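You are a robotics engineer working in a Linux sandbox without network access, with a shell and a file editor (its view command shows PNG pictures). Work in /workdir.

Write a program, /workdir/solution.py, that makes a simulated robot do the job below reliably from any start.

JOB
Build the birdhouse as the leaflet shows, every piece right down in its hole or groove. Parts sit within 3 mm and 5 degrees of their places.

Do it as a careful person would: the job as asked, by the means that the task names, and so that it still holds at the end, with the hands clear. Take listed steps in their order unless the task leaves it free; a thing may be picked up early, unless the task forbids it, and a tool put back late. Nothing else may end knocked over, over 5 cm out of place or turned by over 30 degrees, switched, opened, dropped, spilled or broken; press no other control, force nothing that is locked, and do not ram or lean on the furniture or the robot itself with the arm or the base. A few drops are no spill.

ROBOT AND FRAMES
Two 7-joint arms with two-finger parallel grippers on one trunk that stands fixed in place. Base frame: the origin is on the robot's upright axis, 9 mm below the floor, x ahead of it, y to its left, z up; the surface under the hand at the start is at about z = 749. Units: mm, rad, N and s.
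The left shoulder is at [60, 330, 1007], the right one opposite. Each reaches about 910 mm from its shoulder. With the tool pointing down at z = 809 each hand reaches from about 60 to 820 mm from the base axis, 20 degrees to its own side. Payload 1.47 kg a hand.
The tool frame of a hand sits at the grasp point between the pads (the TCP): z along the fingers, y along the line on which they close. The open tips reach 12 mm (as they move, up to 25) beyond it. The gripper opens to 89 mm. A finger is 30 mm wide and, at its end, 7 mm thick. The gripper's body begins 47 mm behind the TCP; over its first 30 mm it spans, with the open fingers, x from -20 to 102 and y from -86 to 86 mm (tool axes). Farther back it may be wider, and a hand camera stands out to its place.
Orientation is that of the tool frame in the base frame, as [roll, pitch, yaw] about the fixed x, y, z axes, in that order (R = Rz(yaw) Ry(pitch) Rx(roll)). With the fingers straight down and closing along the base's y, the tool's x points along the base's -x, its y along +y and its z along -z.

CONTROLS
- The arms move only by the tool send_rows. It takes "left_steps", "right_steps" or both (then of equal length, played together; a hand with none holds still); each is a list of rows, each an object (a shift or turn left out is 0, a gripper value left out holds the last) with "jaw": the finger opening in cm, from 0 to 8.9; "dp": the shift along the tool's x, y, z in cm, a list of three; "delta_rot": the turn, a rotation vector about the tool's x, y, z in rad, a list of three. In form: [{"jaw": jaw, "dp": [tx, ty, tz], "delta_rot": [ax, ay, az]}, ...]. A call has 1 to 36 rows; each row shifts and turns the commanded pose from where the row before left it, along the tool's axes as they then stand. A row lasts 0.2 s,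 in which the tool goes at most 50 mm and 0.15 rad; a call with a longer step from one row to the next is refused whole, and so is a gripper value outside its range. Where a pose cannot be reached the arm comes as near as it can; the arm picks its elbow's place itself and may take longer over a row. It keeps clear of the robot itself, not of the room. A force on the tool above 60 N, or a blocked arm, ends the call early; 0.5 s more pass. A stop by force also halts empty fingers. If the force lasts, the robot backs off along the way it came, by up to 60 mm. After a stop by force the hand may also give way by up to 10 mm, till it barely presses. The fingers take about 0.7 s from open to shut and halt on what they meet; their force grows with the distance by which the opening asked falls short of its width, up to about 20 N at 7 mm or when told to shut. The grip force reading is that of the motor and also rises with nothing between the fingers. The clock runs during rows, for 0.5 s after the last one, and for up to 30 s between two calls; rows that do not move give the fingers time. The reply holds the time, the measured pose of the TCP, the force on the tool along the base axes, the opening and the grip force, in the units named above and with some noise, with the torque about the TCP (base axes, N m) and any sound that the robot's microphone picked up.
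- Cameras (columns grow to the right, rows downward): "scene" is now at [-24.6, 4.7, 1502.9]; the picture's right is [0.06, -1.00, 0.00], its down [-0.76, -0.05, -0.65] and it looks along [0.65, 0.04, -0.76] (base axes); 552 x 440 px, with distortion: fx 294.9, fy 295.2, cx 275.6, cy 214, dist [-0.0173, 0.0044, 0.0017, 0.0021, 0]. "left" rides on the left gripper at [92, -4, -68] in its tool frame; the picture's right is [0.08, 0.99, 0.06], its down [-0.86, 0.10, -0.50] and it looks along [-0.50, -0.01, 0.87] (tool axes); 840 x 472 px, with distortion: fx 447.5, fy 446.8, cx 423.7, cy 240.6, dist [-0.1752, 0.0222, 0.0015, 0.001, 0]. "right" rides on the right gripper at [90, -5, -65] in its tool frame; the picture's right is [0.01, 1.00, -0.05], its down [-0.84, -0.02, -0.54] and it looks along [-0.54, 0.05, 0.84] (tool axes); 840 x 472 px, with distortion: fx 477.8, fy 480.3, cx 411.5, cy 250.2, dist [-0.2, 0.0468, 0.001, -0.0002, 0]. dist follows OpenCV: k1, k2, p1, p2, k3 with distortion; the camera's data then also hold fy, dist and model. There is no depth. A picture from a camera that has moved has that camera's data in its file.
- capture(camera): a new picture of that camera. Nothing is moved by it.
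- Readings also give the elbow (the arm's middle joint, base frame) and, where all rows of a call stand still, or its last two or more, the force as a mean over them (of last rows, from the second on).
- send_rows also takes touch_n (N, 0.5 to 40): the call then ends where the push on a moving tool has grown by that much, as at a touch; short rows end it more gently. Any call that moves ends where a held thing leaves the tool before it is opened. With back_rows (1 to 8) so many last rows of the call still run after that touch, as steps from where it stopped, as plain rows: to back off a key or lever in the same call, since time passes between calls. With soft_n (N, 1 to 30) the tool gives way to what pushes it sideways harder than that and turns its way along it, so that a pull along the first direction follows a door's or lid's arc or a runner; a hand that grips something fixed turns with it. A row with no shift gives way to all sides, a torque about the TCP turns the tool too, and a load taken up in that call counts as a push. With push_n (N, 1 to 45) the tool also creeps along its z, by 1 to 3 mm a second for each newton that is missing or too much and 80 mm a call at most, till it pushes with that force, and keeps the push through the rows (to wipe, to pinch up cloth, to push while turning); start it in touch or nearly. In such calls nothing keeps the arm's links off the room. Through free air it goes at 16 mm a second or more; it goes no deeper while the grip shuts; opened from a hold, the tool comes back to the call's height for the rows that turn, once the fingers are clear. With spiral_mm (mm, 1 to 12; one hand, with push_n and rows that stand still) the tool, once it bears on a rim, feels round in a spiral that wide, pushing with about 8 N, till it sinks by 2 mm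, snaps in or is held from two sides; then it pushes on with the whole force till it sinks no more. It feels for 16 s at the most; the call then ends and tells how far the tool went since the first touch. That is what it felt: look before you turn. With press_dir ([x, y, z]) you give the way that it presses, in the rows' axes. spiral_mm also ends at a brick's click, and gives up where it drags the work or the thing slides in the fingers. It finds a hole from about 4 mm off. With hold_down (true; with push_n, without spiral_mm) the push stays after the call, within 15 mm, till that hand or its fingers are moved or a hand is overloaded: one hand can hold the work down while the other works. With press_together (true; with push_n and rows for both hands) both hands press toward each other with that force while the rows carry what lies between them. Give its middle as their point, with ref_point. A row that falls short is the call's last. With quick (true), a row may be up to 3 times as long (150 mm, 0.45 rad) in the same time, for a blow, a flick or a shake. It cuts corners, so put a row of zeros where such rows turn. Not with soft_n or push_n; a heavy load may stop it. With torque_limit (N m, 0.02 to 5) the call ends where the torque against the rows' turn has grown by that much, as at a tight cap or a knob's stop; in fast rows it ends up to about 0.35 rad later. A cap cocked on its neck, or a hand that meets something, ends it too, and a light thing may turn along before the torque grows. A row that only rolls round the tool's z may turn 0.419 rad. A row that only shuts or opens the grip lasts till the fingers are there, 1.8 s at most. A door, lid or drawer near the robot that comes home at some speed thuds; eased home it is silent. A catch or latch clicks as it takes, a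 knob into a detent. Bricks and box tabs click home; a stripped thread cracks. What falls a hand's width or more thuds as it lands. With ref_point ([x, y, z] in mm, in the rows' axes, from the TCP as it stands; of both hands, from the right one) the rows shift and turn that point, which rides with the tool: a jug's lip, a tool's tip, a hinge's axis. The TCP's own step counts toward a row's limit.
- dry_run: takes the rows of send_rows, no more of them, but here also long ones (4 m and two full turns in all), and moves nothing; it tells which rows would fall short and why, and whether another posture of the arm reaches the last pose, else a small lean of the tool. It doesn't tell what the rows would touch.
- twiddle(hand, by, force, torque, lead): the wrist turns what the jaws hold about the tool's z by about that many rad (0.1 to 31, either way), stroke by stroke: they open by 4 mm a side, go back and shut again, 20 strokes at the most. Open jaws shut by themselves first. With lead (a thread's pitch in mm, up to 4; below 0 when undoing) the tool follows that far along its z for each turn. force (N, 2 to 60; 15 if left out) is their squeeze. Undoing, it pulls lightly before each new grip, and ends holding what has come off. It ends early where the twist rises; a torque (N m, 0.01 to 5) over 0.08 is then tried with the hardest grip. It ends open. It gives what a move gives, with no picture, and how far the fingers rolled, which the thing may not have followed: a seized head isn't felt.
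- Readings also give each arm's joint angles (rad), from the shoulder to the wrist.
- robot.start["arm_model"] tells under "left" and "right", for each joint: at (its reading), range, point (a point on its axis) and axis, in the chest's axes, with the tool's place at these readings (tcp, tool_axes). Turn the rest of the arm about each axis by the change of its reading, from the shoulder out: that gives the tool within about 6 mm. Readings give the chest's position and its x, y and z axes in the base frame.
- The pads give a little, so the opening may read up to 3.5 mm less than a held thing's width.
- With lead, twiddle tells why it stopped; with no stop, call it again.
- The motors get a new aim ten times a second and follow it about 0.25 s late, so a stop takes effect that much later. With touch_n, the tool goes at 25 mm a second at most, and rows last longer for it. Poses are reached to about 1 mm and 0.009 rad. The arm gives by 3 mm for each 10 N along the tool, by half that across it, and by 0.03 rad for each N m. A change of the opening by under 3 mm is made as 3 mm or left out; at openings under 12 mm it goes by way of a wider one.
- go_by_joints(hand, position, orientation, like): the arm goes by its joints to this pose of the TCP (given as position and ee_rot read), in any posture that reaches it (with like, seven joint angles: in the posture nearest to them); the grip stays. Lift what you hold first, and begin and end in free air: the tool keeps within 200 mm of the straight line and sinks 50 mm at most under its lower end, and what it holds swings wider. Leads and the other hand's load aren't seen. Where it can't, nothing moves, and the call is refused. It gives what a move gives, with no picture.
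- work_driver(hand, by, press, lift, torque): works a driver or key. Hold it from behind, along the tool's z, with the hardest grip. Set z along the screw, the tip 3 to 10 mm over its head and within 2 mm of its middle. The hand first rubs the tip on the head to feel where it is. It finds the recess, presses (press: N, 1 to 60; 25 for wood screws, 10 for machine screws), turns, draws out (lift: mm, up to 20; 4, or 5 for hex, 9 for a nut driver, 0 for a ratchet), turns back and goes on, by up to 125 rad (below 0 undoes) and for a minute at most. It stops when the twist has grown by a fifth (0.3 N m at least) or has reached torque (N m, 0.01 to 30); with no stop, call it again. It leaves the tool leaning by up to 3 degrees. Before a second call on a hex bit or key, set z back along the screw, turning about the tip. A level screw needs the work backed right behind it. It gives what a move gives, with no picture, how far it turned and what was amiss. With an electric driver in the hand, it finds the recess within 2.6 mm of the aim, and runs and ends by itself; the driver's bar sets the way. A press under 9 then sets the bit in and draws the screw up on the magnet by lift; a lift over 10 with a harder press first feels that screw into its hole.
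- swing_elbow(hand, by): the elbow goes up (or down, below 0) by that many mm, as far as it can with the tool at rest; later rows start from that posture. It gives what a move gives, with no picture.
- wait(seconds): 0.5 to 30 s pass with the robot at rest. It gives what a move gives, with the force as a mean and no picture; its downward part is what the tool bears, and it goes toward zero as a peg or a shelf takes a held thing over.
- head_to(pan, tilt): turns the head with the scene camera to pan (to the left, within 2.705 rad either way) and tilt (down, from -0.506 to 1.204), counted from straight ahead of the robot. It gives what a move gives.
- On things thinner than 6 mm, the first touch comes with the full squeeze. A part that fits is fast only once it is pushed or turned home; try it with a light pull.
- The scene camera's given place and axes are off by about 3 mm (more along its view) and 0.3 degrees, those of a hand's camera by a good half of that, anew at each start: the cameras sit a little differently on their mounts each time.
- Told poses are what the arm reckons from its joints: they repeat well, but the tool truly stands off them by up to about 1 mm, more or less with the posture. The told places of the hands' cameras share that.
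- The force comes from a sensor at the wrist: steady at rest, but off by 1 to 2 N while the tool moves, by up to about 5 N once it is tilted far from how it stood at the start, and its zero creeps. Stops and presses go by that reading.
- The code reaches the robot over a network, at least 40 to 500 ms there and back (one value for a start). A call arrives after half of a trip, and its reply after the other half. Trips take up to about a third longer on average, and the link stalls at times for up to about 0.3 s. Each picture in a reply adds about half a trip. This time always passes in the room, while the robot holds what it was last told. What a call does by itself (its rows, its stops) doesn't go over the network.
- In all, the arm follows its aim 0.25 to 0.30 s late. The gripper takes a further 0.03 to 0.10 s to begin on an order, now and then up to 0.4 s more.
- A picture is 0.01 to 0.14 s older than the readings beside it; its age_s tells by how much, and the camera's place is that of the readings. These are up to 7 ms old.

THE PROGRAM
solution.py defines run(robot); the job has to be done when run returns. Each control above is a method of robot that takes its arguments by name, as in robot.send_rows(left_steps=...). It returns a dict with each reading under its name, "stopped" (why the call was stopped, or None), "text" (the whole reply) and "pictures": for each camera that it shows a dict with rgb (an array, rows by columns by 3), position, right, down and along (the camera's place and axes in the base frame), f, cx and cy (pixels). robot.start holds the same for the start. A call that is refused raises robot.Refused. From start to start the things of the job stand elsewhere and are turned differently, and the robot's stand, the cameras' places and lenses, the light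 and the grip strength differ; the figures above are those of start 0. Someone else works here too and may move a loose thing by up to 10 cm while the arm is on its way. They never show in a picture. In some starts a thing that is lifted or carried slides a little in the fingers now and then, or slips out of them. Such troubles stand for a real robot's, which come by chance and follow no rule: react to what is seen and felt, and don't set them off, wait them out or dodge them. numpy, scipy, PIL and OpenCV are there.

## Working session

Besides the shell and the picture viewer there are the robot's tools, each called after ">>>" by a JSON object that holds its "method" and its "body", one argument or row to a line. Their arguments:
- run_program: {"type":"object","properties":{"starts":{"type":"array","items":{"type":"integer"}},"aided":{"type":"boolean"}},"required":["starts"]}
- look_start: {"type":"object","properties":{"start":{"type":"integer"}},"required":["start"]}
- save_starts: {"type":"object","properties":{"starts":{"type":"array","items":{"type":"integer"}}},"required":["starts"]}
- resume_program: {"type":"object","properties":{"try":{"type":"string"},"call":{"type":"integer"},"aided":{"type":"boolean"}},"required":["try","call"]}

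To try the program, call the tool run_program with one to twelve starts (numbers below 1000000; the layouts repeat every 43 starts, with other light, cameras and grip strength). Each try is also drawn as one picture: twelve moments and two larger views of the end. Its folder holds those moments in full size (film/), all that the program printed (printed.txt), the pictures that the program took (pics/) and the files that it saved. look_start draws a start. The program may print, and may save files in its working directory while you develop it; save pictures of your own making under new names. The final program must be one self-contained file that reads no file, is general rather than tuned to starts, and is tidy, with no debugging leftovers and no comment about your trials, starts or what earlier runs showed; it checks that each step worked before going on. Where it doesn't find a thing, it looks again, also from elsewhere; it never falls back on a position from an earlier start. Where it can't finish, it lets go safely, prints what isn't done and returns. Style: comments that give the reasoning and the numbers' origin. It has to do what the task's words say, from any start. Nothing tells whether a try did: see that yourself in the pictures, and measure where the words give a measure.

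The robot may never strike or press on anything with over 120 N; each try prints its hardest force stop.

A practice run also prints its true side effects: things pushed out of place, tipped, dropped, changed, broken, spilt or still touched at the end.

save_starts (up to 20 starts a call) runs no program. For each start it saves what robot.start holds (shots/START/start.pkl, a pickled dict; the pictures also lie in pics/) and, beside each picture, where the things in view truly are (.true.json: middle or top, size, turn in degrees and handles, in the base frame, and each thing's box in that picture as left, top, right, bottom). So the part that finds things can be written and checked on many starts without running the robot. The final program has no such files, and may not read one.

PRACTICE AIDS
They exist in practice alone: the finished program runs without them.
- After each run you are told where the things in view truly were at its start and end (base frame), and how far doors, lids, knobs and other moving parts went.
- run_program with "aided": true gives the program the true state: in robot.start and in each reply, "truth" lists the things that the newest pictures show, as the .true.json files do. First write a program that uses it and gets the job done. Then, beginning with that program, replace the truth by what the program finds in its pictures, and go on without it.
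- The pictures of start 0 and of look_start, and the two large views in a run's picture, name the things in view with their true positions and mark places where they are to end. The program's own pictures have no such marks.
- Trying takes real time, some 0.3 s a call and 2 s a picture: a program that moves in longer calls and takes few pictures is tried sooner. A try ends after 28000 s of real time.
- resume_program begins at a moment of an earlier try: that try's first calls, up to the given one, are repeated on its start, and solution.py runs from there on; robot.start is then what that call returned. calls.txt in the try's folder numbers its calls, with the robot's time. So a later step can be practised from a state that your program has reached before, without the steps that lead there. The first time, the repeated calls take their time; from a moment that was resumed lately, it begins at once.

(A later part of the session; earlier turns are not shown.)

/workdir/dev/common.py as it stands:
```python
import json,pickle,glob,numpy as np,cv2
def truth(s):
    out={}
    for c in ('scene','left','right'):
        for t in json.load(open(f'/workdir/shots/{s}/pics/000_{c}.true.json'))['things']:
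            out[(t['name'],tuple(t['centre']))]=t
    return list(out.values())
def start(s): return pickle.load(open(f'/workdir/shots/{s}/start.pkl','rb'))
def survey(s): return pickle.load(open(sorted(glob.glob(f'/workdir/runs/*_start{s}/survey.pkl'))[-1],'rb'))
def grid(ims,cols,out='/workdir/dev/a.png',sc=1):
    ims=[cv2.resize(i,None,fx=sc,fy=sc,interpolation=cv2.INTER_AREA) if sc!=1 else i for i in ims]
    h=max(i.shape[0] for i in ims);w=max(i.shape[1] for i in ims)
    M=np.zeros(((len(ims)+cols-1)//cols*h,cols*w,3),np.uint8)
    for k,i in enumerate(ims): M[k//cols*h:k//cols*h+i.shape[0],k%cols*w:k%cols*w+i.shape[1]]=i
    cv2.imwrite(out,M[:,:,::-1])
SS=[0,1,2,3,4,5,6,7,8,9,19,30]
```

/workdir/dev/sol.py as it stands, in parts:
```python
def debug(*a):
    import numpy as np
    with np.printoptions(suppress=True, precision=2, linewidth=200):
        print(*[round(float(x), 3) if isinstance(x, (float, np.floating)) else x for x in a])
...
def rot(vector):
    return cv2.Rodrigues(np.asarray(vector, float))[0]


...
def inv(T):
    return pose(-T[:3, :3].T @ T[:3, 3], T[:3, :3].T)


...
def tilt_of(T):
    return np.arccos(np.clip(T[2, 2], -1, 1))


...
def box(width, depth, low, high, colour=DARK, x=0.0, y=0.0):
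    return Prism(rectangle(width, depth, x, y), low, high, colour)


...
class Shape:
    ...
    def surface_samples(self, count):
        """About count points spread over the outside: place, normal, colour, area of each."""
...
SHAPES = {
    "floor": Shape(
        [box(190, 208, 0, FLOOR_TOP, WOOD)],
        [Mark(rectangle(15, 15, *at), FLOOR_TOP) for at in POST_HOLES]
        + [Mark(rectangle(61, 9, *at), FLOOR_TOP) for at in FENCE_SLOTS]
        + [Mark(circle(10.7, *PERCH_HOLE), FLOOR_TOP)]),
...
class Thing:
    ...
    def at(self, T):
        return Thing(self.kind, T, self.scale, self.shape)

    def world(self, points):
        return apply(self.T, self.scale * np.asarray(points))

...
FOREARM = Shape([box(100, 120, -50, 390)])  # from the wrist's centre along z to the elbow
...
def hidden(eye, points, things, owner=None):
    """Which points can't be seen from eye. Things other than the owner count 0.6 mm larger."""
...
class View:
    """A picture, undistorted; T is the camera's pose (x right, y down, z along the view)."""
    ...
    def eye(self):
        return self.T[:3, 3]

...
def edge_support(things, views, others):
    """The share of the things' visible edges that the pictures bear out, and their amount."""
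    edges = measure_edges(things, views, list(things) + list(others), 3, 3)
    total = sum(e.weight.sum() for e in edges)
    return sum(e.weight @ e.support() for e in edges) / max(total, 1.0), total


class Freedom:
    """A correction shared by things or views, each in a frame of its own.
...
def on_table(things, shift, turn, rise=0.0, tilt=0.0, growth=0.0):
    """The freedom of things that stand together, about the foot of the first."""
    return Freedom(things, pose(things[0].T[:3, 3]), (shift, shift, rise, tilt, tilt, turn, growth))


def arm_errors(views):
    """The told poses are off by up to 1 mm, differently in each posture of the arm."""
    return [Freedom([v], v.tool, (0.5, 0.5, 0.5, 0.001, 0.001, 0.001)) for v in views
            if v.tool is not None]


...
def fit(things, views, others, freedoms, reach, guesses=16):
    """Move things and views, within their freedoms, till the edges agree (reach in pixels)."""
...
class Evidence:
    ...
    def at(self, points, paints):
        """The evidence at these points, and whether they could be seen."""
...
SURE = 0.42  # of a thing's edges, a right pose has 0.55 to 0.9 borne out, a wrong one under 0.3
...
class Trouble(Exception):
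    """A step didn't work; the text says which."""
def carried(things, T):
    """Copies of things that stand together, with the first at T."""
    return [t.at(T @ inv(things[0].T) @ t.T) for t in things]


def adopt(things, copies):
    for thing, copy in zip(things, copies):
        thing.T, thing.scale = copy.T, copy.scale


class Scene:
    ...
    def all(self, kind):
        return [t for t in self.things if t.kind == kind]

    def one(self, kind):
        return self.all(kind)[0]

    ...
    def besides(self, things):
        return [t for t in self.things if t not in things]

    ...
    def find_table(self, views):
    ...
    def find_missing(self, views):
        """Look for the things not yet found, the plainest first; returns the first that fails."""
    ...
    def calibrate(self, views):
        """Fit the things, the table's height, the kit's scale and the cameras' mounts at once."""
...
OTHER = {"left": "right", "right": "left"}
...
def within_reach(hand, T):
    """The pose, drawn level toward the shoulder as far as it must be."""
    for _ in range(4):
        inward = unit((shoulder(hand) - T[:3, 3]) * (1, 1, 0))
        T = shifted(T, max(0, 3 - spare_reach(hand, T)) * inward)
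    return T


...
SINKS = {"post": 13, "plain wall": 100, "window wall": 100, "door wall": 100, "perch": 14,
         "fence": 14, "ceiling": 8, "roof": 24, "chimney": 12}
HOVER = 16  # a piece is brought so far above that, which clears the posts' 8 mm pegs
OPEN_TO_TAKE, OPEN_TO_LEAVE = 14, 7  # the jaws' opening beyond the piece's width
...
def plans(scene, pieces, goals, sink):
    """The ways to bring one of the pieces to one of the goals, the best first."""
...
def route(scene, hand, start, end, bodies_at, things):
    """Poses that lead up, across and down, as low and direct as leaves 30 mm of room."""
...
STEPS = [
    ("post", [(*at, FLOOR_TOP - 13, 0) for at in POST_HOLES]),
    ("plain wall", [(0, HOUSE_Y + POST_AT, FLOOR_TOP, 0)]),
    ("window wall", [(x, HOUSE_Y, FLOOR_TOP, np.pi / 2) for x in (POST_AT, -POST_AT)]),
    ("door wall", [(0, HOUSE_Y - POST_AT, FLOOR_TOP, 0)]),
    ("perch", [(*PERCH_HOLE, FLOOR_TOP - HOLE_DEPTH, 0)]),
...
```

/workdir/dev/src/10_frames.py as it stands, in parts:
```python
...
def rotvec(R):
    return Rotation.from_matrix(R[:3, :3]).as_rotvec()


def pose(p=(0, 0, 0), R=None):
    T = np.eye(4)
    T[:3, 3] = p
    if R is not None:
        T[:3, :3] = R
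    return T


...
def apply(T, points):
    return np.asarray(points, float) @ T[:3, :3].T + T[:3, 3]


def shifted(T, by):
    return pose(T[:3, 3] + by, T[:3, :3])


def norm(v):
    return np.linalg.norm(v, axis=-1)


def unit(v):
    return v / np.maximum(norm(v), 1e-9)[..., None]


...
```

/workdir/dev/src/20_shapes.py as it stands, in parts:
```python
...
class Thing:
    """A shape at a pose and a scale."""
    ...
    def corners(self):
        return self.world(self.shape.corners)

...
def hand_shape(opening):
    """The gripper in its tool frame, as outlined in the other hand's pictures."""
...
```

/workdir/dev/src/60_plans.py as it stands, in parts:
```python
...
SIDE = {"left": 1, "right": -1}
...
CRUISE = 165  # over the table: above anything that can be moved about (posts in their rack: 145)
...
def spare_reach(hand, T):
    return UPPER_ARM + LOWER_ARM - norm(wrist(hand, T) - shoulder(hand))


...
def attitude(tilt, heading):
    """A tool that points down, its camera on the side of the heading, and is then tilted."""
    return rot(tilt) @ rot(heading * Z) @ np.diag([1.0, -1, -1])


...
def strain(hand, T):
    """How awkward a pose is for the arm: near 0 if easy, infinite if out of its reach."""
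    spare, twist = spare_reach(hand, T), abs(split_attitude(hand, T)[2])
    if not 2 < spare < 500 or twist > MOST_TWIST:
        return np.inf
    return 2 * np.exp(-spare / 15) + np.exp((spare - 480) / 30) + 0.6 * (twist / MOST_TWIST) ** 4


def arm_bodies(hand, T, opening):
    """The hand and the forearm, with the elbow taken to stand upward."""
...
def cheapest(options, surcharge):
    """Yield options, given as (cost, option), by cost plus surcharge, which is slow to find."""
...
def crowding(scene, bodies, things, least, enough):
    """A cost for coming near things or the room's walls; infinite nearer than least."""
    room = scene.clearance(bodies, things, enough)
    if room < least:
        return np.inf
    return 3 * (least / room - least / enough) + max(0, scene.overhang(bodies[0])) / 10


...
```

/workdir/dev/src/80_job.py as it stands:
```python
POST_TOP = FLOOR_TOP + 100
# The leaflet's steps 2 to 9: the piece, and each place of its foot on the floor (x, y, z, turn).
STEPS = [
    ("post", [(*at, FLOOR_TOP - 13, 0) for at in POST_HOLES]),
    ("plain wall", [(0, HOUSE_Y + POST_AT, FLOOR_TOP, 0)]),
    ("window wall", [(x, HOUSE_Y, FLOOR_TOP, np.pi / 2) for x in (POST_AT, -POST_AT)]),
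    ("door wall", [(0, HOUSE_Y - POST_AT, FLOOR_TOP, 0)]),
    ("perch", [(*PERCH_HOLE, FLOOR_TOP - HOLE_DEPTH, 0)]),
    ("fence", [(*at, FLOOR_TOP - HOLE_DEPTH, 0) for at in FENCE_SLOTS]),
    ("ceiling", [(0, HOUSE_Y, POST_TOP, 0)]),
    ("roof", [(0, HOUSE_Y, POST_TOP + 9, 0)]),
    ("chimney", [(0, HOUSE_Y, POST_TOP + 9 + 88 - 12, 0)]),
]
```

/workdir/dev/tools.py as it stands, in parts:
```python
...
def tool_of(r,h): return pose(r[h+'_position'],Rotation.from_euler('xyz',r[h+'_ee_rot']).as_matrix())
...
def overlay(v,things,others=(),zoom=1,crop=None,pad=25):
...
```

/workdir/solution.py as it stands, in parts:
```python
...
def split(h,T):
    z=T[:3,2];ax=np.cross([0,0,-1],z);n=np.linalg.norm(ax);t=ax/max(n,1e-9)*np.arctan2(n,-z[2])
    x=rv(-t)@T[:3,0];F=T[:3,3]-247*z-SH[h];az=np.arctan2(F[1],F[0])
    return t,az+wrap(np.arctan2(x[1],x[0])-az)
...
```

```bash
cd /workdir/dev && cat >> src/60_plans.py <<'EOF'
def vantages(scene, hand, now, lens, point, things, liking):
    """Tool poses from which the hand's camera (lens, in the tool frame) sees a point, the best
    first. liking gives a cost for each pose of the camera; the pose now is also considered."""
    tools = [now] if unit(apply(inv(now @ lens), point))[2] > 0.96 else []
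    for bearing, steep, far, roll in itertools.product(
            np.arange(20) * np.pi / 10, (0.5, 0.7, 0.95, 1.25), (290, 350, 420, 500), range(4)):
        R = rot(bearing * Z) @ rot((np.pi / 2 + steep) * Y) @ rot(roll * np.pi / 2 * Z)
        tools.append(pose(point - far * R[:, 2], R) @ inv(lens))
    options = []
    for T in tools:
        if T[2, 2] < -0.5 and spare_reach(hand, T) > 25:
            far = norm((T @ lens)[:3, 3] - point)
            effort = norm(T[:3, 3] - now[:3, 3]) / 800 + 0.3 * (T is not now)
            options.append((strain(hand, T) + 2 * (1 + T[2, 2]) + far / 150 + effort, T))

    def surcharge(T):
        bodies = arm_bodies(hand, T, 89)
        if min(body.corners[:, 2].min() for body in bodies) < scene.z + CRUISE - 10:
            return np.inf
        arms = [t for t in things if t.kind in ("hand", "arm")]
        cost = crowding(scene, bodies, arms, 45, 90)
        if cost < np.inf:
            cost += crowding(scene, bodies, [t for t in things if t not in arms], 25, 40)
        return cost + liking(T @ lens) if cost < np.inf else cost

    return cheapest(options, surcharge)


EOF
cat > src/70_rig.py <<'EOF'
# ----------------------------------------------------------------------------------------------
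# The robot's controls
# ----------------------------------------------------------------------------------------------


def rows_through(start, poses, step, turn=0.14):
    """Rows that lead from start through the poses, none longer than step (mm) or turn."""
    rows = []
    for T in poses:
        D = inv(start) @ T
        count = int(max(norm(D[:3, 3]) / step, norm(rotvec(D)) / turn)) + 1
        each = rotvec(D) / count
        rows += [{"dp": (rot(-k * each) @ D[:3, 3] / count / 10).tolist(),
                  "delta_rot": each.tolist()} for k in range(count)]
        start = T
    return rows


class Rig:
    def __init__(self, robot):
        self.robot, self.reading = robot, robot.start
        self.mounts = {camera: pose() for camera in ("scene", *SIDE)}  # corrections, once measured
        self.lenses = {}  # each hand's camera in its tool frame

    def tool(self, hand):
        return pose(self.reading[hand + "_position"],
                    Rotation.from_euler("xyz", self.reading[hand + "_ee_rot"]).as_matrix())

    def opening(self, hand):
        return float(np.clip(self.reading[hand + "_opening"], 0, 89))

    def bodies(self, hand):
        return arm_bodies(hand, self.tool(hand), self.opening(hand))

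    def look(self, camera):
        picture = self.robot.capture(camera=camera)["pictures"][camera]
        screens = [body for hand in SIDE if hand != camera for body in self.bodies(hand)]
        if camera == "scene":
            return View(picture, camera, self.mounts[camera], None, screens)
        tool = self.tool(camera)
        screens.append(Thing("hand", tool, shape=hand_shape(round(self.opening(camera)))))
        view = View(picture, camera, self.mounts[camera], tool, screens)
        self.lenses[camera] = inv(tool) @ view.T
        return view

    def send(self, hand, rows, **options):
        """Play the rows, and one to settle; returns why they were stopped, or None."""
        rows = rows + [{}]
        for i in range(0, len(rows), 36):
            self.reading = self.robot.send_rows(**{hand + "_steps": rows[i:i + 36]}, **options)
            if self.reading["stopped"]:
                break
        return self.reading["stopped"]

    def move(self, hand, poses, step=45, **options):
        """Go through the poses. The last 3 mm are slow, as the arm then lands closer."""
        start = self.tool(hand)
        last = ([start] + poses)[-2][:3, 3] - poses[-1][:3, 3]
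        almost = shifted(poses[-1], min(3, norm(last)) * unit(last))
        rows = (rows_through(start, poses[:-1] + [almost], step)
                + rows_through(almost, poses[-1:], 1.6))
        return self.send(hand, rows, **options)

    def jaws(self, hand, opening):
        if abs(opening - self.opening(hand)) > 1:
            self.send(hand, [{"jaw": min(opening, 89) / 10}])

    def reaches(self, hand, ways):
        """Whether the arm could follow these lists of poses, one after the other."""
        skip = sum(map(len, ways)) // (34 - len(ways)) + 1
        poses = [T for way in ways for T in way[::-skip][::-1]]
        rows = rows_through(self.tool(hand), poses, 2000, 4)
        try:
            text = self.robot.dry_run(**{hand + "_steps": rows})["text"]
        except self.robot.Refused:  # too long to be tried: the planner's own model has to do
            return True
        if "fall short" in text: debug("dry", text[:400])
        return "fall short" not in text

    def go_home(self, hand):
        """High before the shoulder, elbow up, and with the wrist's roll in mid range."""
        self.reading = self.robot.go_by_joints(
            hand=hand, position=home(hand)[:3, 3].tolist(),
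            orientation=Rotation.from_matrix(home(hand)[:3, :3]).as_euler("xyz").tolist(),
            like=[-0.5, -0.4, 0, 2.1, 0, 1.5, 0])


def home(hand):
    return pose((350, 320 * SIDE[hand], 1100), attitude(0 * Z, 0))


EOF
python - <<'EOF'
import pickle,glob,numpy as np
for s in (0,1,2):
    D=pickle.load(open(f'/workdir/runs/008_start{s}/survey.pkl','rb'))
    for i in (0,4,12): r=D[i]['read'];print(s,i,[(np.round(r[h+'_position']).tolist(),np.round(r[h+'_joint angles'],2).tolist(),np.round(r[h+'_elbow']).tolist()) for h in('left','right')])
st=pickle.load(open('/workdir/shots/0/start.pkl','rb'));print(st['arm_model']);print(st.keys())
EOF
ls /workdir/runs/008_start0/pics | head -5; df -h /workdir | tail -1
```

```text
0 0 [([330.0, 470.0, 1120.0], [-0.19, -0.58, -0.19, 2.11, -0.11, 1.6, -0.36], [-56.0, 318.0, 1281.0]), ([330.0, -470.0, 1121.0], [-0.19, -0.58, -0.19, 2.11, -0.11, 1.6, -0.35], [-57.0, -318.0, 1280.0])]
0 4 [([390.0, 100.0, 1150.0], [0.24, -0.63, 0.39, 2.22, -0.09, 1.06, 0.65], [-76.0, 343.0, 1272.0]), ([330.0, -470.0, 1120.0], [-0.19, -0.58, -0.2, 2.11, -0.11, 1.6, -0.36], [-57.0, -318.0, 1281.0])]
0 12 [([330.0, 470.0, 1120.0], [-0.38, -0.56, -0.07, 2.11, -0.04, 1.6, -0.44], [-46.0, 291.0, 1282.0]), ([390.0, -100.0, 1150.0], [0.25, -0.64, 0.39, 2.23, -0.09, 1.05, 0.65], [-77.0, -344.0, 1271.0])]
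1 0 [([330.0, 470.0, 1120.0], [-0.19, -0.58, -0.19, 2.12, -0.1, 1.6, -0.36], [-57.0, 317.0, 1280.0]), ([330.0, -470.0, 1120.0], [-0.18, -0.58, -0.2, 2.11, -0.11, 1.6, -0.35], [-57.0, -319.0, 1280.0])]
1 4 [([390.0, 100.0, 1150.0], [0.25, -0.64, 0.39, 2.22, -0.09, 1.06, 0.65], [-76.0, 343.0, 1272.0]), ([330.0, -470.0, 1120.0], [-0.18, -0.58, -0.2, 2.11, -0.11, 1.6, -0.35], [-57.0, -319.0, 1280.0])]
1 12 [([329.0, 470.0, 1120.0], [-0.12, -0.59, -0.24, 2.12, -0.13, 1.6, -0.32], [-61.0, 327.0, 1279.0]), ([389.0, -100.0, 1150.0], [0.25, -0.64, 0.39, 2.23, -0.09, 1.05, 0.65], [-76.0, -345.0, 1271.0])]
2 0 [([330.0, 470.0, 1120.0], [-0.15, -0.58, -0.22, 2.11, -0.12, 1.6, -0.34], [-59.0, 324.0, 1280.0]), ([330.0, -470.0, 1120.0], [-0.18, -0.58, -0.2, 2.12, -0.1, 1.6, -0.35], [-58.0, -318.0, 1280.0])]
2 4 [([390.0, 100.0, 1150.0], [0.28, -0.62, 0.37, 2.22, -0.11, 1.06, 0.66], [-72.0, 348.0, 1273.0]), ([330.0, -470.0, 1120.0], [-0.18, -0.58, -0.2, 2.12, -0.1, 1.6, -0.36], [-58.0, -319.0, 1280.0])]
2 12 [([330.0, 470.0, 1120.0], [-0.15, -0.59, -0.22, 2.12, -0.12, 1.6, -0.34], [-60.0, 323.0, 1279.0]), ([390.0, -100.0, 1150.0], [0.25, -0.63, 0.39, 2.22, -0.1, 1.06, 0.65], [-75.0, -344.0, 1272.0])]
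{'left': {'at': [0.52622, -0.08657, 0.00244, 1.89805, 0.0014, 1.32959, -2.61101], 'range': [[-3.05433, 3.05433], [-2.02458, 2.05949], [-3.05433, 3.05433], [-0.05236, 3.15905], [-3.05433, 3.05433], [-1.65806, 3.10669], [-3.05433, 3.05433]], 'point': [[60.0, 330.0, 0.0], [60.0, 330.0, 0.0], [38.1, 342.7, 291.9], [83.2, 316.3, 296.4], [386.4, 139.3, 290.1], [386.4, 139.3, 290.1], [452.0, 100.8, 193.1]], 'axis': [[0.0, 0.0, -1.0], [0.5023, 0.8647, 0.0], [0.0748, -0.0434, -0.9963], [0.5044, 0.8635, 0.0002], [-0.8386, 0.4898, 0.2384], [0.5041, 0.8636, -0.0011], [0.0001, 0.0012, 1.0]], 'slides': [False, False, False, False, False, False, False], 'tcp': [452.0, 100.6, 43.3], 'tool_axes': [[-1.0, -0.0022, 0.0001], [-0.0022, 1.0, -0.0012], [-0.0001, -0.0012, -1.0]]}, 'right': {'at': [1.30132, -0.73793, -0.97948, 2.252, -0.60301, 1.39452, -2.55429], 'range': [[-3.05433, 3.05433], [-2.02458, 2.05949], [-3.05433, 3.05433], [-0.05236, 3.15905], [-3.05433, 3.05433], [-1.65806, 3.10669], [-3.05433, 3.05433]], 'point': [[60.0, -330.0, 0.0], [60.0, -330.0, 0.0], [7.5, -520.0, 216.8], [55.3, -510.7, 236.5], [369.7, -354.3, 239.5], [369.7, -354.3, 239.5], [433.0, -312.2, 142.6]], 'axis': [[0.0, 0.0, 1.0], [-0.9639, 0.2662, 0.0], [-0.1791, -0.6485, 0.7398], [-0.3739, 0.7405, 0.5585], [0.8197, 0.5455, -0.1745], [-0.554, 0.8325, 0.0001], [0.0007, 0.0006, -1.0]], 'slides': [False, False, False, False, False, False, False], 'tcp': [433.1, -312.1, -7.2], 'tool_axes': [[-1.0, 0.0002, -0.0007], [0.0002, 1.0, 0.0006], [0.0007, 0.0006, -1.0]]}}
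dict_keys(['stopped', 'text', 'time', 'left_position', 'left_ee_rot', 'left_contact_force', 'left_wrist_torque', 'left_opening', 'left_gripper_force', 'left_joint angles', 'left_elbow', 'right_position', 'right_ee_rot', 'right_contact_force', 'right_wrist_torque', 'right_opening', 'right_gripper_force', 'right_joint angles', 'right_elbow', 'chest position', 'chest axes', 'head pan, tilt', 'pictures', 'arm_model'])
000_left.json
000_left.png
000_right.json
000_right.png
000_scene.json
/dev/vda        252G  2.2G   80G   3% /
```

```bash
cd /workdir/dev && sed -i 's/like=\[-0.5, -0.4, 0, 2.1, 0, 1.5, 0\]/like=[0, -0.6, 0, 2.2, 0, 1.55, 0]/' src/70_rig.py && python - <<'EOF'
p='src/80_job.py';s=open(p).read()
s='''# ----------------------------------------------------------------------------------------------
# The job
# ----------------------------------------------------------------------------------------------

'''+s+'''
# Places of the TCP (x, y to its own side, z, lean forward) whose views cover what the arms reach.
SURVEYS = [[(360, 330, 1150, 0.52), (630, 330, 1130, 0.6), (590, 100, 1130, 0.6),
            (390, 100, 1150, 0.55)],
           [(300, 200, 1080, 0.3), (450, 400, 1060, 0.45), (720, 280, 1080, 0.5),
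            (520, 60, 1050, 0.4)]]
SEATED = 1.2  # a piece is down if no higher than this; the cameras tell that to about 0.4 mm
TOUCH = 6  # N: well above the 2 N that the sensor is off while the tool moves


class Builder:
    def __init__(self, robot):
        self.robot, self.rig, self.scene = robot, Rig(robot), Scene()
        self.held = None  # the plan of the piece that is in a hand

    # Moving

    def bodies_at(self, hand):
        """A function that gives the arm's bodies, and its load, for a pose of the tool."""
        opening, plan = self.rig.opening(hand), self.held
        if plan and plan.hand == hand:
            return lambda T: arm_bodies(hand, T, opening) + [plan.piece.at(T @ inv(plan.grip))]
        return lambda T: arm_bodies(hand, T, opening)

    def obstacles(self, hand):
        load = [self.held.piece] if self.held and self.held.hand == hand else []
        return self.scene.besides(load) + self.rig.bodies(OTHER[hand])

    def move(self, hand, poses, step=45, **options):
        stopped = self.rig.move(hand, poses, step, **options)
        if self.held:
            self.held.piece.T = self.rig.tool(self.held.hand) @ inv(self.held.grip)
        if stopped and "touch_n" not in options: debug("   stopped", stopped)
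        return stopped

    def travel(self, hand, end):
        lack, way = route(self.scene, hand, self.rig.tool(hand), end, self.bodies_at(hand),
                          self.obstacles(hand))
        if lack > 0.5: debug("   route lacks", lack)
        stopped = self.move(hand, way)
        off = norm(self.rig.tool(hand)[:3, 3] - way[-1][:3, 3])
        if off > 3: debug("   travel off", hand, off, way[-1][:3, 3])
        if stopped or off > 15:
            raise Trouble(f"the {hand} arm didn't get where it was sent")

    # Looking

    def sweep(self, places):
        views = []
        for hand in SIDE:
            for x, y, z, lean in places:
                self.move(hand, [pose((x, y * SIDE[hand], z), attitude(-lean * Y, 0))])
                views.append(self.rig.look(hand))
            self.move(hand, [home(hand)])
        return views + [self.rig.look("scene")]

    def survey(self):
        rig, scene = self.rig, self.scene
        for hand in SIDE:
            rig.go_home(hand)
        rig.reading = self.robot.head_to(pan=0, tilt=0.9)
        views = self.sweep(SURVEYS[0])
        scene.find_table(views)
        if scene.find_missing(views):
            views += self.sweep(SURVEYS[1])
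            missing = scene.find_missing(views)
            if missing:
                raise Trouble(f"the {missing} isn't to be seen")
        # Views with the cameras turned other ways tell their errors from the things' places.
        for hand in SIDE:
            for _ in range(3):
                def unlike(camera):
                    return -2 * min(norm(rotvec(inv(v.T) @ camera)) for v in views
                                    if v.camera == hand) + 2 * np.pi
                if self.watch_from(hand, scene.one("floor").middle + 80 * SIDE[hand] * Y, unlike):
                    views.append(rig.look(hand))
            self.travel(hand, home(hand))
        for _ in range(3):
            scene.calibrate(views)
        rig.mounts = {v.camera: inv(v.told) @ v.T for v in views}
        snap("survey", scene, views)

    def watch_from(self, hand, point, liking, keep_free=()):
        """Bring the hand to a good vantage on the point; tells whether there was one."""
        now, things = self.rig.tool(hand), self.obstacles(hand)
        found = vantages(self.scene, hand, now, self.rig.lenses[hand], point,
                         things + list(keep_free), liking)
        for _, T in itertools.islice(found, 6):
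            if T is not now:
                lack, way = route(self.scene, hand, now, T, self.bodies_at(hand), things)
                if lack > 10 or not self.rig.reaches(hand, [way]):
                    continue
                self.move(hand, way)
            self.rig.jaws(hand, 89)
            return True
        return False

    def post_observer(self, plan, sink):
        """The working hand's camera can't tell well how the piece sits between the pads, so the
        other hand watches from the side, along the line on which the fingers close."""
        hand, piece, grip, width, goal = plan
        hover = shifted(goal, (sink + HOVER) * Z)
        working = [b for T in (goal, hover, shifted(hover, 60 * Z))
                   for b in arm_bodies(hand, T @ grip, width + OPEN_TO_TAKE) + [piece.at(T)]]
        fetching = [b for up in (0, 120)
                    for b in arm_bodies(hand, shifted(piece.T @ grip, up * Z), width)]
        screens = self.scene.besides([piece])
        marks = piece.at(goal).world(piece.shape.surface_samples(60)[0])

        def liking(camera):
            sideways = abs(camera[:3, 2] @ (goal @ grip)[:3, 1])
            return 2.5 * (1 - sideways) ** 2 + 2 * hidden(camera[:3, 3], marks, screens).mean()

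        point = piece.at(goal).middle + 0.4 * sink * Z
        if not self.watch_from(OTHER[hand], point, liking, working + fetching):
            debug("   no vantage")
            self.travel(OTHER[hand], home(OTHER[hand]))

    def track(self, thing, views):
        """Follow a small move of a thing, with all that stands with it; False if it isn't there."""
        group = self.scene.group(thing)
        copies, others = carried(group, group[0].T), self.scene.besides(group)
        freedoms = [on_table(copies, 3, 4 / group[0].radius, 0.3)] + arm_errors(views)
        fit(copies, views, others, freedoms, 12, 6)
        share, amount = edge_support([copies[group.index(thing)]], views, others + copies)
        debug("   track", thing.kind, share, round(amount), copies[0].middle - group[0].middle)
        if share > SURE:
            adopt(group, copies)
        snap("track", self.scene, views)
        return share > SURE

    def find_again(self, thing):
        raise Trouble("lost " + thing.kind)

    def measure(self, base):
        """See how the held piece sits in the fingers, and where the base is that it goes into."""
        hand, piece = self.held[:2]
        tool, group = self.rig.tool(hand), self.scene.group(base)
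        views = [self.rig.look(hand), self.rig.look(OTHER[hand])]
        # All is reckoned against the working hand, so it is the other that has a double error.
        freedoms = [Freedom([piece], tool, (4, 0.6, 4, 0.008, 0.08, 0.01)),
                    on_table(group, 2, 0.015, 1, 0.001),
                    Freedom(views[1:], views[1].tool, (0.8, 0.8, 0.8, 0.0015, 0.0015, 0.0015))]
        fit([piece] + group, views, self.scene.things, freedoms, 14)
        shares = [edge_support(things, views, self.scene.things)[0] for things in ([piece], group)]
        debug("   measure", np.array(shares), "slid", freedoms[0].value * freedoms[0].spread[:6] * (1, 1, 1, 57, 57, 57), "base", freedoms[1].value * freedoms[1].spread[:6] * (1, 1, 1, 57, 57, 57))
        snap("measure", self.scene, views)
        self.held = self.held._replace(grip=inv(piece.T) @ tool)
        if min(shares) < SURE:
            raise Trouble(f"the {piece.kind} or its place isn't seen where it should be")

    # Handling

    def choose(self, pieces, goals, sink):
        for cost, plan in itertools.islice(plans(self.scene, pieces, goals, sink), 12):
            debug(" plan", plan.hand, cost, "width", plan.width, "lean", tilt_of(plan.grip) - np.pi, "t", self.rig.reading["time"])
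            return plan
        raise Trouble(f"no hand can bring the {pieces[0].kind} to its place")

    def take(self, plan):
        rig, scene = self.rig, self.scene
        hand, piece, grip, width, _ = plan
        tips = arm_bodies(hand, piece.T @ grip, width)[0].corners[:, 2].min()
        over = piece.corners[:, 2].max() - tips  # raised by this, the fingers are above the piece
        self.travel(hand, shifted(piece.T @ grip, max(over + 40, scene.z + CRUISE - tips) * Z))
        for up in (over + 35, 0):
            if not self.track(piece, [rig.look(hand)]):
                self.find_again(piece)
            if up:
                self.move(hand, [within_reach(hand, shifted(piece.T @ grip, up * Z))])
        rig.jaws(hand, width + OPEN_TO_TAKE)
        self.move(hand, [within_reach(hand, shifted(piece.T @ grip, (over + 5) * Z))])
        if self.move(hand, [piece.T @ grip], 5, touch_n=TOUCH):
            self.move(hand, [shifted(rig.tool(hand), 30 * Z)])
            raise Trouble(f"the fingers met something on their way to the {piece.kind}")
        rig.jaws(hand, 0)
        debug("   grip", rig.opening(hand), width, rig.reading[hand + "_contact_force"], "off", rig.tool(hand)[:3, 3] - (piece.T @ grip)[:3, 3])
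        if not -4.5 < rig.opening(hand) - width < 2.5:
            rig.jaws(hand, width + OPEN_TO_TAKE)
            raise Trouble(f"the fingers missed the {piece.kind}")
        self.held = plan._replace(grip=inv(piece.T) @ rig.tool(hand))
        scene.base.pop(piece, None)
        self.move(hand, [within_reach(hand, shifted(rig.tool(hand), 22 * Z))], 5)

    def insert(self, base, seat, sink):
        """Put the held piece right down at the seat, a pose in the base's frame."""
        rig, (hand, piece) = self.rig, self.held[:2]

        def tool_at(height):
            return shifted(base.T @ seat @ self.held.grip, height * Z)

        def error():
            return piece.T[:3, 3] - (base.T @ seat)[:3, 3]

        self.travel(hand, tool_at(sink + HOVER))
        self.measure(base)
        for attempt in range(4):
            for height in (5, 3, 5, 3):
                self.move(hand, [tool_at(sink + height + 4), tool_at(sink + height)], 8)
                self.measure(base)
                debug("   error", error(), np.degrees(rotvec(piece.T @ inv(base.T @ seat))))
                if norm(error()[:2]) < 1.5:
                    break
            stopped = self.move(hand, [tool_at(sink + 1.5), tool_at(sink - 5)], 1.5, touch_n=TOUCH)
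            if not stopped and sink > 15:
                stopped = self.move(hand, [tool_at(5)], 4, touch_n=TOUCH)
            if not stopped:
                stopped = self.move(hand, [tool_at(-3)], 1.5, touch_n=TOUCH)
            debug("   down", error(), np.degrees(rotvec(piece.T @ inv(base.T @ seat))), rig.reading[hand + "_contact_force"], bool(stopped))
            self.measure(base)
            debug("   seen", error(), np.degrees(rotvec(piece.T @ inv(base.T @ seat))))
            if error()[2] < SEATED:
                return
            debug("   MISSED")
            self.move(hand, [shifted(rig.tool(hand), (sink + 6 - error()[2]) * Z)], 6)
        raise Trouble(f"the {piece.kind} doesn't go in")

    def leave(self):
        hand, piece, _, width, _ = self.held
        self.rig.jaws(hand, width + OPEN_TO_LEAVE)
        self.held = None
        self.move(hand, [within_reach(hand, shifted(self.rig.tool(hand), up * Z))
                         for up in (20, 40, 60, 90)], 20)
        self.rig.jaws(hand, 89)

    def check(self, piece, base, seat):
        """Whether the piece, let go of, sits at its seat."""
        group = [t for t in self.scene.group(base) if t is not piece]
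        views = [self.rig.look(hand) for hand in SIDE]
        freedoms = [Freedom([piece], piece.T, (1.5, 1.5, 2, 0.03, 0.03, 0.04)),
                    on_table(group, 2, 0.015, 0.3)] + arm_errors(views)
        fit([piece] + group, views, self.scene.things, freedoms, 10)
        share = edge_support([piece], views, self.scene.things)[0]
        off = piece.T[:3, 3] - (base.T @ seat)[:3, 3]
        debug("   check", share, off, np.degrees(rotvec(piece.T @ inv(base.T @ seat))))
        snap("check", self.scene, views)
        return share > SURE and norm(off) < 2

    def build(self):
        scene = self.scene
        self.survey()
        floor = scene.one("floor")
        for kind, places in STEPS:
            sink = SINKS[kind] * scene.scale
            for place in places:
                debug(kind, place)
                pieces = [t for t in scene.all(kind) if scene.base.get(t) is not floor]
                plan = self.choose(pieces, [floor.seat(*place)], sink)
                seat = inv(floor.T) @ plan.goal
                self.post_observer(plan, sink)
                self.take(plan)
                self.insert(floor, seat, sink)
                self.leave()
                if not self.check(plan.piece, floor, seat):
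                    raise Trouble(f"the {kind} isn't seated")
                plan.piece.T, scene.base[plan.piece] = floor.T @ seat, floor
        for hand in SIDE:
            self.travel(hand, home(hand))


def run(robot):
    Builder(robot).build()
'''
open(p,'w').write(s)
EOF
cat > src/05_debug.py <<'EOF'
LOG, SNAPS = [], []
def debug(*a):
    import numpy as np
    with np.printoptions(suppress=True, precision=2, linewidth=200):
        LOG.append(" ".join(str(round(float(x), 3) if isinstance(x, (float, np.floating)) else x) for x in a))
def snap(tag, scene, views):
    import numpy as np
    def pack(t):
        return (t.kind, t.T.copy(), t.scale, None if t.kind in SHAPES else t.shape.made)
    if LOG: LOG[-1] += " #%d" % len(SNAPS)
    SNAPS.append(dict(tag=tag, z=scene.z, scale=scene.scale, tints=dict(scene.tints), table=(scene.table.T, scene.table.shape.high), things=[pack(t) for t in scene.things],
                      base={scene.things.index(a): scene.things.index(b) for a, b in scene.base.items()},
                      views=[(v.number, v.camera, v.T.copy(), v.tool, [pack(t) for t in v.hands], v.first) for v in views]))
EOF
cat > debug_tail.py <<'EOF'


import pickle, traceback, time
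FOREARM.made = ("forearm", 0)
def _tag(fn, name):
    def f(o):
        s = fn(o); s.made = (name, o); return s
    return f
hand_shape = _tag(hand_shape, "hand"); bulk_shape = _tag(bulk_shape, "bulk")
PICS, CALLS = [], []
_init = View.__init__
def _view(self, picture, *a, **k):
    _init(self, picture, *a, **k); self.number = picture.get("number"); self.first = self.T.copy()
View.__init__ = _view
class Recorder:
    def __init__(self, robot): self.r = robot; self.start = robot.start; self.Refused = robot.Refused
    def __getattr__(self, name):
        def call(**k):
            try: out = getattr(self.r, name)(**k)
            except self.r.Refused as e:
                debug("REFUSED", name, str(e)[:300]); CALLS.append((name, k, str(e), len(LOG))); raise
            for p in (out.get("pictures") or {}).values():
                p["number"] = len(PICS); PICS.append({**p, "rgb": cv2.imencode(".png", p["rgb"])[1]})
            CALLS.append((name, k, {**out, "pictures": {c: p["number"] for c, p in (out.get("pictures") or {}).items()}}, len(LOG)))
            return out
        return call
_run = run
def run(robot):
    t = time.process_time()
    try: _run(Recorder(robot))
    except Exception:
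        debug(traceback.format_exc()); print(LOG[-1][-200:])
    open("log.txt", "w").write("\n".join(LOG) + "\n")
    pickle.dump(dict(pics=PICS, calls=CALLS, snaps=SNAPS, start={k: v for k, v in robot.start.items() if k != "pictures"}), open("rec.pkl", "wb"))
    print("cpu %.0f pics %d calls %d" % (time.process_time() - t, len(PICS), len(CALLS)))
EOF
cat > build.sh <<'EOF'
#!/bin/bash
# sol.py = sources + debug tail (for offline tools); "dbg" installs that; "go" installs the clean program
cd /workdir/dev
cat src/*.py debug_tail.py > sol.py
[ "$1" = "dbg" ] && cp sol.py /workdir/solution.py
[ "$1" = "go" ] && cat $(ls src/*.py | grep -v 05_debug) | grep -vE '^\s*(if .*: )?(debug|snap)\(' > /workdir/solution.py
exit 0
EOF
cat >> tools.py <<'EOF'
class Rec:
    def __init__(self,s,run=None):
        self.dir=sorted(glob.glob(f'/workdir/runs/{run or "*"}_start{s}/rec.pkl'))[-1][:-8];self.__dict__.update(pickle.load(open(self.dir+'/rec.pkl','rb')));self.log=open(self.dir+'/log.txt').read().split('\n')
    def pic(self,n): return {**self.pics[n],'rgb':cv2.imdecode(self.pics[n]['rgb'],1)}
    def state(self,i,first=False):
        d=self.snaps[i]
        def un(x): return Thing(*x[:3],None if x[3] is None else FOREARM if x[3][0]=='forearm' else (hand_shape if x[3][0]=='hand' else bulk_shape)(x[3][1]))
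        S=Scene();S.z,S.scale,S.tints=d['z'],d['scale'],d['tints'];S.table=Thing('table',d['table'][0],1,Shape([box(*2*d['table'][1][:2],0,S.z)]))
        S.things=[un(x) for x in d['things']];S.base={S.things[a]:S.things[b] for a,b in d['base'].items()};V=[]
        for n,c,T,tool,h,T0 in d['views']:
            v=View(self.pic(n),c,np.eye(4),tool,[un(x) for x in h]);v.T=T0 if first else T;V.append(v)
        return S,V
    def show(self,idx,kind=None,size=520,cols=None,pad=60):
        ims=[]
        for i in idx:
            S,V=self.state(i);crop=None
            if kind: crop=[min(S.all(kind),key=lambda t:norm(t.middle-V[0].tool[:3,3]))]
            ims+=[overlay(v,S.things,zoom=size if crop else size/v.size[0],crop=crop,pad=pad) for v in V]
        grid(ims,cols or min(len(ims),4 if kind else 3))
class Fake:
    "kinematic stand-in that shows the nearest survey picture; for catching coding errors only"
    class Refused(Exception): pass
    def __init__(self,s):
        self.start=start(s);self.T={h:tool_of(self.start,h) for h in SIDE};self.o={h:89 for h in SIDE};self.D=survey(s);self.t=0
    def read(self):
        r={'stopped':None,'text':'','time':self.t}
        for h in SIDE: r.update({h+'_position':self.T[h][:3,3],h+'_ee_rot':Rotation.from_matrix(self.T[h][:3,:3]).as_euler('xyz'),h+'_opening':self.o[h],h+'_contact_force':[0,0,0]})
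        return r
    def send_rows(self,**k):
        for h in SIDE:
            for r in k.get(h+'_steps',[]):
                assert norm(np.array(r.get('dp',[0])))<=5 and norm(np.array(r.get('delta_rot',[0])))<=.15
                self.T[h]=self.T[h]@pose(np.array(r.get('dp',[0,0,0]))*10,rot(r.get('delta_rot',[0,0,0])));self.t+=.2
                if 'jaw' in r: self.o[h]=r['jaw']*10 or self.o[h]-OPEN_TO_TAKE
        self.t+=.8;return self.read()
    def dry_run(self,**k): return {'text':''}
    def head_to(self,**k): return self.read()
    def go_by_joints(self,hand,position,orientation,like): self.T[hand]=pose(position,Rotation.from_euler('xyz',orientation).as_matrix());return self.read()
    def capture(self,camera): return {'pictures':{camera:min((d['pic'] for d in self.D if d['cam']==camera),key=lambda p:camera!='scene' and norm(p['position']-apply(self.T[camera],(90,0,-68))))}}
EOF
cat > t11.py <<'EOF'
from tools import *
import sys,cProfile,pstats
Builder.track=lambda *a:True
Builder.check=lambda *a:True
Builder.measure=lambda *a:True
r=Fake(int(sys.argv[1]))
try: cProfile.run('sol._run(r)','prof')
finally: print('\n'.join(l for l in LOG if l.split()[0] not in('error','down','seen','grip')),r.t)
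pstats.Stats('prof').sort_stats('cumtime').print_stats('route|vantages|cheapest|find_missing|calibrate|build|gap')
EOF
./build.sh dbg; python t11.py 2 2>&1 | tail -60
```

```text
found roof 0.659
found post rack 0.648
found floor 0.755
found wall rack 0.696
found ceiling 0.699
found leaflet 0.774
found perch 0.585
found chimney 0.622 #0
post (55, 81, 9, 0)
 plan right 0.218 width 22.612 lean 0.0 t 81.4
post (-55, 81, 9, 0)
 plan right 0.129 width 22.612 lean 0.0 t 120.6
post (55, -29, 9, 0)
 plan right 0.23 width 22.612 lean 0.0 t 153.8
post (-55, -29, 9, 0)
 plan right 0.252 width 22.612 lean -0.15 t 186.4
plain wall (0, 81, 22, 0)
 plan left 0.066 width 5.653 lean 0.0 t 219.6
window wall (55, 26, 22, 1.5707963267948966)
 plan left 0.039 width 5.653 lean 0.0 t 263.6
window wall (-55, 26, 22, 1.5707963267948966)
 plan left 0.068 width 5.653 lean 0.0 t 303.2
door wall (0, -29, 22, 0)
 plan left 0.049 width 5.653 lean 0.0 t 342.2
perch (0, -62, 8, 0)
 plan right 1.013 width 26.381 lean -0.15 t 382.2
fence (50, -87, 8, 0)
 plan right 3.674 width 56.531 lean -0.15 t 416.0
fence (-50, -87, 8, 0)
 plan right 3.685 width 56.531 lean -0.15 t 450.4
ceiling (0, 26, 122, 0)
 plan right 0.257 width 28.265 lean 0.0 t 482.6
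roof (0, 26, 131, 0)
 plan left 0.028 width 20.728 lean 0.0 t 515.8
chimney (0, 26, 207, 0)
 plan right 0.251 width 24.497 lean 0.0 t 552.0 596.1999999999995
Mon Jan  4 22:35:00 2027    prof

         21767059 function calls (21766741 primitive calls) in 53.938 seconds

   Ordered by: cumulative time
   List reduced from 441 to 7 due to restriction <'route|vantages|cheapest|find_missing|calibrate|build|gap'>

   ncalls  tottime  percall  cumtime  percall filename:lineno(function)
        1    0.002    0.002   53.942   53.942 /workdir/dev/sol.py:1541(build)
        1    0.007    0.007   26.715   26.715 /workdir/dev/sol.py:930(find_missing)
       68    0.023    0.000   14.144    0.208 /workdir/dev/sol.py:1050(cheapest)
   293848    1.525    0.000   11.867    0.000 /workdir/dev/sol.py:324(gap)
        6    0.002    0.000    6.257    1.043 /workdir/dev/sol.py:972(calibrate)
       20    0.246    0.012    2.115    0.106 /workdir/dev/sol.py:1167(vantages)
       49    0.011    0.000    1.056    0.022 /workdir/dev/sol.py:1135(route)
```

>>> {"method": "run_program", "body": {
  "starts": [0,1,2,5]
}}

```text
start 0: the program ran to its end; ended at 193 s after 81 calls; force stops 0; side effects: house post is still touched; picture: runs/009_start0/film.png
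truly, at the start (base frame, mm): birdhouse floor middle [609.0, 4.0, 760.0], turned -107.0 degrees; grooved corner post middle [697.0, -204.0, 818.0], turned 107.0 degrees; grooved corner post middle [715.0, -264.0, 818.0], turned 107.0 degrees; grooved corner post middle [734.0, -325.0, 818.0], turned -161.0 degrees; grooved corner post middle [753.0, -385.0, 818.0], turned 107.0 degrees; pink door wall middle [616.0, 374.0, 806.0], turned 105.0 degrees; cream window wall middle [647.0, 256.0, 806.0], turned 105.0 degrees; green plain wall middle [730.0, 277.0, 806.0], turned 105.0 degrees; cream window wall middle [699.0, 396.0, 806.0], turned 105.0 degrees; picket fence middle [622.0, -236.0, 784.0], turned 107.0 degrees; picket fence middle [673.0, -401.0, 784.0], turned 107.0 degrees; yellow perch middle [821.0, -414.0, 776.0], turned -172.0 degrees; pine ceiling board middle [519.0, -285.0, 765.0], turned 109.0 degrees; blue roof middle [487.0, 237.0, 791.0], turned 99.0 degrees; red chimney middle [802.0, -331.0, 771.0], turned 8.0 degrees; post block middle [684.0, -307.0, 761.0], turned -73.0 degrees
truly, at the end (base frame, mm): birdhouse floor middle [609.0, 4.0, 760.0], turned -107.0 degrees; grooved corner post middle [667.0, -69.0, 816.0], turned 163.0 degrees; grooved corner post middle [699.0, -58.0, 970.0], turned -150.0 degrees; grooved corner post middle [734.0, -325.0, 818.0], turned -161.0 degrees; grooved corner post middle [753.0, -385.0, 818.0], turned 107.0 degrees; pink door wall middle [616.0, 374.0, 806.0], turned 105.0 degrees; cream window wall middle [647.0, 256.0, 806.0], turned 105.0 degrees; green plain wall middle [730.0, 277.0, 806.0], turned 105.0 degrees; cream window wall middle [699.0, 396.0, 806.0], turned 105.0 degrees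; picket fence middle [622.0, -236.0, 784.0], turned 107.0 degrees; picket fence middle [673.0, -401.0, 784.0], turned 107.0 degrees; yellow perch middle [821.0, -414.0, 776.0], turned -172.0 degrees; pine ceiling board middle [519.0, -285.0, 765.0], turned 109.0 degrees; blue roof middle [487.0, 237.0, 791.0], turned 99.0 degrees; red chimney middle [802.0, -331.0, 771.0], turned 8.0 degrees; birdhouse leaflet middle [907.0, -48.0, 882.0], turned -85.0 degrees
^^^^^^^^^^^^^^^^^^^^^^^^^^^
  File "solution.py", line 1346, in travel
    raise Trouble(f"the {hand} arm didn't get where it was sent")
<run_path>.Trouble: the right arm didn't get where it was sent

cpu 37 pics 27 calls 81

start 1: the program ran to its end; ended at 146 s after 54 calls; force stops 0; side effects: house post is still touched; picture: runs/009_start1/film.png
truly, at the start (base frame, mm): birdhouse floor middle [503.0, 20.0, 760.0], turned 13.0 degrees; grooved corner post middle [680.0, -228.0, 824.0], turned 86.0 degrees; grooved corner post middle [675.0, -297.0, 824.0], turned 86.0 degrees; grooved corner post middle [671.0, -366.0, 824.0], turned 86.0 degrees; grooved corner post middle [666.0, -435.0, 824.0], turned 86.0 degrees; pink door wall middle [661.0, 368.0, 811.0], turned 78.0 degrees; cream window wall middle [569.0, 388.0, 811.0], turned 78.0 degrees; green plain wall middle [632.0, 237.0, 811.0], turned 78.0 degrees; cream window wall middle [540.0, 257.0, 811.0], turned 78.0 degrees; picket fence middle [591.0, -231.0, 787.0], turned 86.0 degrees; picket fence middle [578.0, -419.0, 787.0], turned 86.0 degrees; yellow perch middle [443.0, -383.0, 778.0], turned -6.0 degrees; pine ceiling board middle [448.0, -240.0, 766.0], turned -103.0 degrees; blue roof middle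 [413.0, 291.0, 795.0], turned -111.0 degrees; red chimney middle [501.0, -439.0, 773.0], turned -108.0 degrees; post block middle [626.0, -328.0, 761.0], turned -94.0 degrees
truly, at the end (base frame, mm): birdhouse floor middle [503.0, 20.0, 760.0], turned 13.0 degrees; grooved corner post middle [583.0, 14.0, 976.0], turned 34.0 degrees; grooved corner post middle [675.0, -297.0, 824.0], turned 86.0 degrees; grooved corner post middle [671.0, -366.0, 824.0], turned 86.0 degrees; grooved corner post middle [666.0, -435.0, 824.0], turned 86.0 degrees; pink door wall middle [661.0, 368.0, 811.0], turned 78.0 degrees; cream window wall middle [569.0, 388.0, 811.0], turned 78.0 degrees; green plain wall middle [632.0, 237.0, 811.0], turned 78.0 degrees; cream window wall middle [540.0, 257.0, 811.0], turned 78.0 degrees; picket fence middle [591.0, -231.0, 787.0], turned 86.0 degrees; picket fence middle [578.0, -419.0, 787.0], turned 86.0 degrees; yellow perch middle [443.0, -383.0, 778.0], turned -6.0 degrees; pine ceiling board middle [448.0, -240.0, 766.0], turned -103.0 degrees; blue roof middle [413.0, 291.0, 795.0], turned -111.0 degrees; red chimney middle [501.0, -439.0, 773.0], turned -108.0 degrees; wall block middle [600.0, 313.0, 761.0], turned -102.0 degrees
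^^^^^^^^^^^^^^^^^^^^^^^^^^^
  File "solution.py", line 1346, in travel
    raise Trouble(f"the {hand} arm didn't get where it was sent")
<run_path>.Trouble: the right arm didn't get where it was sent

cpu 37 pics 17 calls 54

start 2: the program ran to its end; ended at 143 s after 54 calls; force stops 0; side effects: house post is still touched; picture: runs/009_start2/film.png
truly, at the start (base frame, mm): birdhouse floor middle [518.0, -11.0, 749.0], turned 12.0 degrees; grooved corner post middle [728.0, -169.0, 806.0], turned 91.0 degrees; grooved corner post middle [730.0, -231.0, 806.0], turned 91.0 degrees; grooved corner post middle [731.0, -293.0, 806.0], turned 91.0 degrees; grooved corner post middle [732.0, -355.0, 806.0], turned 91.0 degrees; pink door wall middle [658.0, 302.0, 795.0], turned 107.0 degrees; cream window wall middle [623.0, 417.0, 795.0], turned -73.0 degrees; green plain wall middle [542.0, 393.0, 795.0], turned -73.0 degrees; cream window wall middle [577.0, 277.0, 795.0], turned 107.0 degrees; picket fence middle [648.0, -179.0, 773.0], turned -89.0 degrees; picket fence middle [652.0, -348.0, 773.0], turned 91.0 degrees; yellow perch middle [583.0, -268.0, 765.0], turned 51.0 degrees; pine ceiling board middle [420.0, -232.0, 755.0], turned 76.0 degrees; blue roof middle [409.0, 312.0, 780.0], turned -81.0 degrees; red chimney middle [457.0, -360.0, 760.0], turned 170.0 degrees; post block middle [688.0, -263.0, 750.0], turned -89.0 degrees
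truly, at the end (base frame, mm): birdhouse floor middle [518.0, -11.0, 749.0], turned 12.0 degrees; grooved corner post middle [728.0, -169.0, 806.0], turned 91.0 degrees; grooved corner post middle [729.0, -231.0, 806.0], turned 91.0 degrees; grooved corner post middle [572.0, 30.0, 962.0], turned 22.0 degrees; grooved corner post middle [732.0, -355.0, 806.0], turned 91.0 degrees; pink door wall middle [658.0, 302.0, 795.0], turned 107.0 degrees; cream window wall middle [623.0, 417.0, 795.0], turned -73.0 degrees; green plain wall middle [542.0, 393.0, 795.0], turned -73.0 degrees; cream window wall middle [577.0, 277.0, 795.0], turned 107.0 degrees; picket fence middle [648.0, -179.0, 773.0], turned -89.0 degrees; picket fence middle [652.0, -348.0, 773.0], turned 91.0 degrees; yellow perch middle [583.0, -268.0, 765.0], turned 51.0 degrees; pine ceiling board middle [420.0, -232.0, 755.0], turned 76.0 degrees; blue roof middle [409.0, 312.0, 780.0], turned -81.0 degrees; red chimney middle [457.0, -360.0, 760.0], turned 170.0 degrees; wall block middle [600.0, 347.0, 750.0], turned -73.0 degrees
^^^^^^^^^^^^^^^^^^^^^^^^^^^
  File "solution.py", line 1346, in travel
    raise Trouble(f"the {hand} arm didn't get where it was sent")
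<run_path>.Trouble: the right arm didn't get where it was sent

cpu 36 pics 17 calls 54

start 5: the program ran to its end; ended at 156 s after 55 calls; force stops 0; side effects: house post is still touched; picture: runs/009_start5/film.png
truly, at the start (base frame, mm): birdhouse floor middle [566.0, 110.0, 759.0], turned 28.0 degrees; grooved corner post middle [712.0, -77.0, 816.0], turned 88.0 degrees; grooved corner post middle [709.0, -138.0, 816.0], turned 87.0 degrees; grooved corner post middle [706.0, -200.0, 816.0], turned 87.0 degrees; grooved corner post middle [703.0, -262.0, 816.0], turned 87.0 degrees; pink door wall middle [708.0, 384.0, 804.0], turned 121.0 degrees; cream window wall middle [574.0, 444.0, 804.0], turned 121.0 degrees; green plain wall middle [636.0, 341.0, 804.0], turned 121.0 degrees; cream window wall middle [647.0, 487.0, 804.0], turned 121.0 degrees; picket fence middle [632.0, -81.0, 783.0], turned 87.0 degrees; picket fence middle [624.0, -250.0, 783.0], turned 87.0 degrees; yellow perch middle [786.0, -386.0, 775.0], turned 6.0 degrees; pine ceiling board middle [503.0, -243.0, 764.0], turned -79.0 degrees; blue roof middle [441.0, 375.0, 790.0], turned -12.0 degrees; red chimney middle [803.0, -179.0, 770.0], turned -177.0 degrees; post block middle [666.0, -167.0, 760.0], turned -93.0 degrees
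truly, at the end (base frame, mm): birdhouse floor middle [566.0, 110.0, 759.0], turned 28.0 degrees; grooved corner post middle [712.0, -77.0, 816.0], turned 88.0 degrees; grooved corner post middle [709.0, -138.0, 816.0], turned 87.0 degrees; grooved corner post middle [706.0, -200.0, 816.0], turned 87.0 degrees; grooved corner post middle [608.0, 87.0, 967.0], turned 42.0 degrees; pink door wall middle [708.0, 384.0, 804.0], turned 121.0 degrees; cream window wall middle [574.0, 444.0, 804.0], turned 121.0 degrees; green plain wall middle [636.0, 341.0, 804.0], turned 121.0 degrees; cream window wall middle [647.0, 487.0, 804.0], turned 121.0 degrees; picket fence middle [632.0, -81.0, 783.0], turned 87.0 degrees; picket fence middle [624.0, -250.0, 783.0], turned 87.0 degrees; yellow perch middle [786.0, -386.0, 775.0], turned 6.0 degrees; pine ceiling board middle [503.0, -243.0, 764.0], turned -79.0 degrees; blue roof middle [441.0, 375.0, 790.0], turned -12.0 degrees; red chimney middle [803.0, -179.0, 770.0], turned -177.0 degrees; wall block middle [641.0, 414.0, 760.0], turned -59.0 degrees
^^^^^^^^^^^^^^^^^^^^^^^^^^^
  File "solution.py", line 1346, in travel
    raise Trouble(f"the {hand} arm didn't get where it was sent")
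<run_path>.Trouble: the right arm didn't get where it was sent

cpu 37 pics 17 calls 55
```

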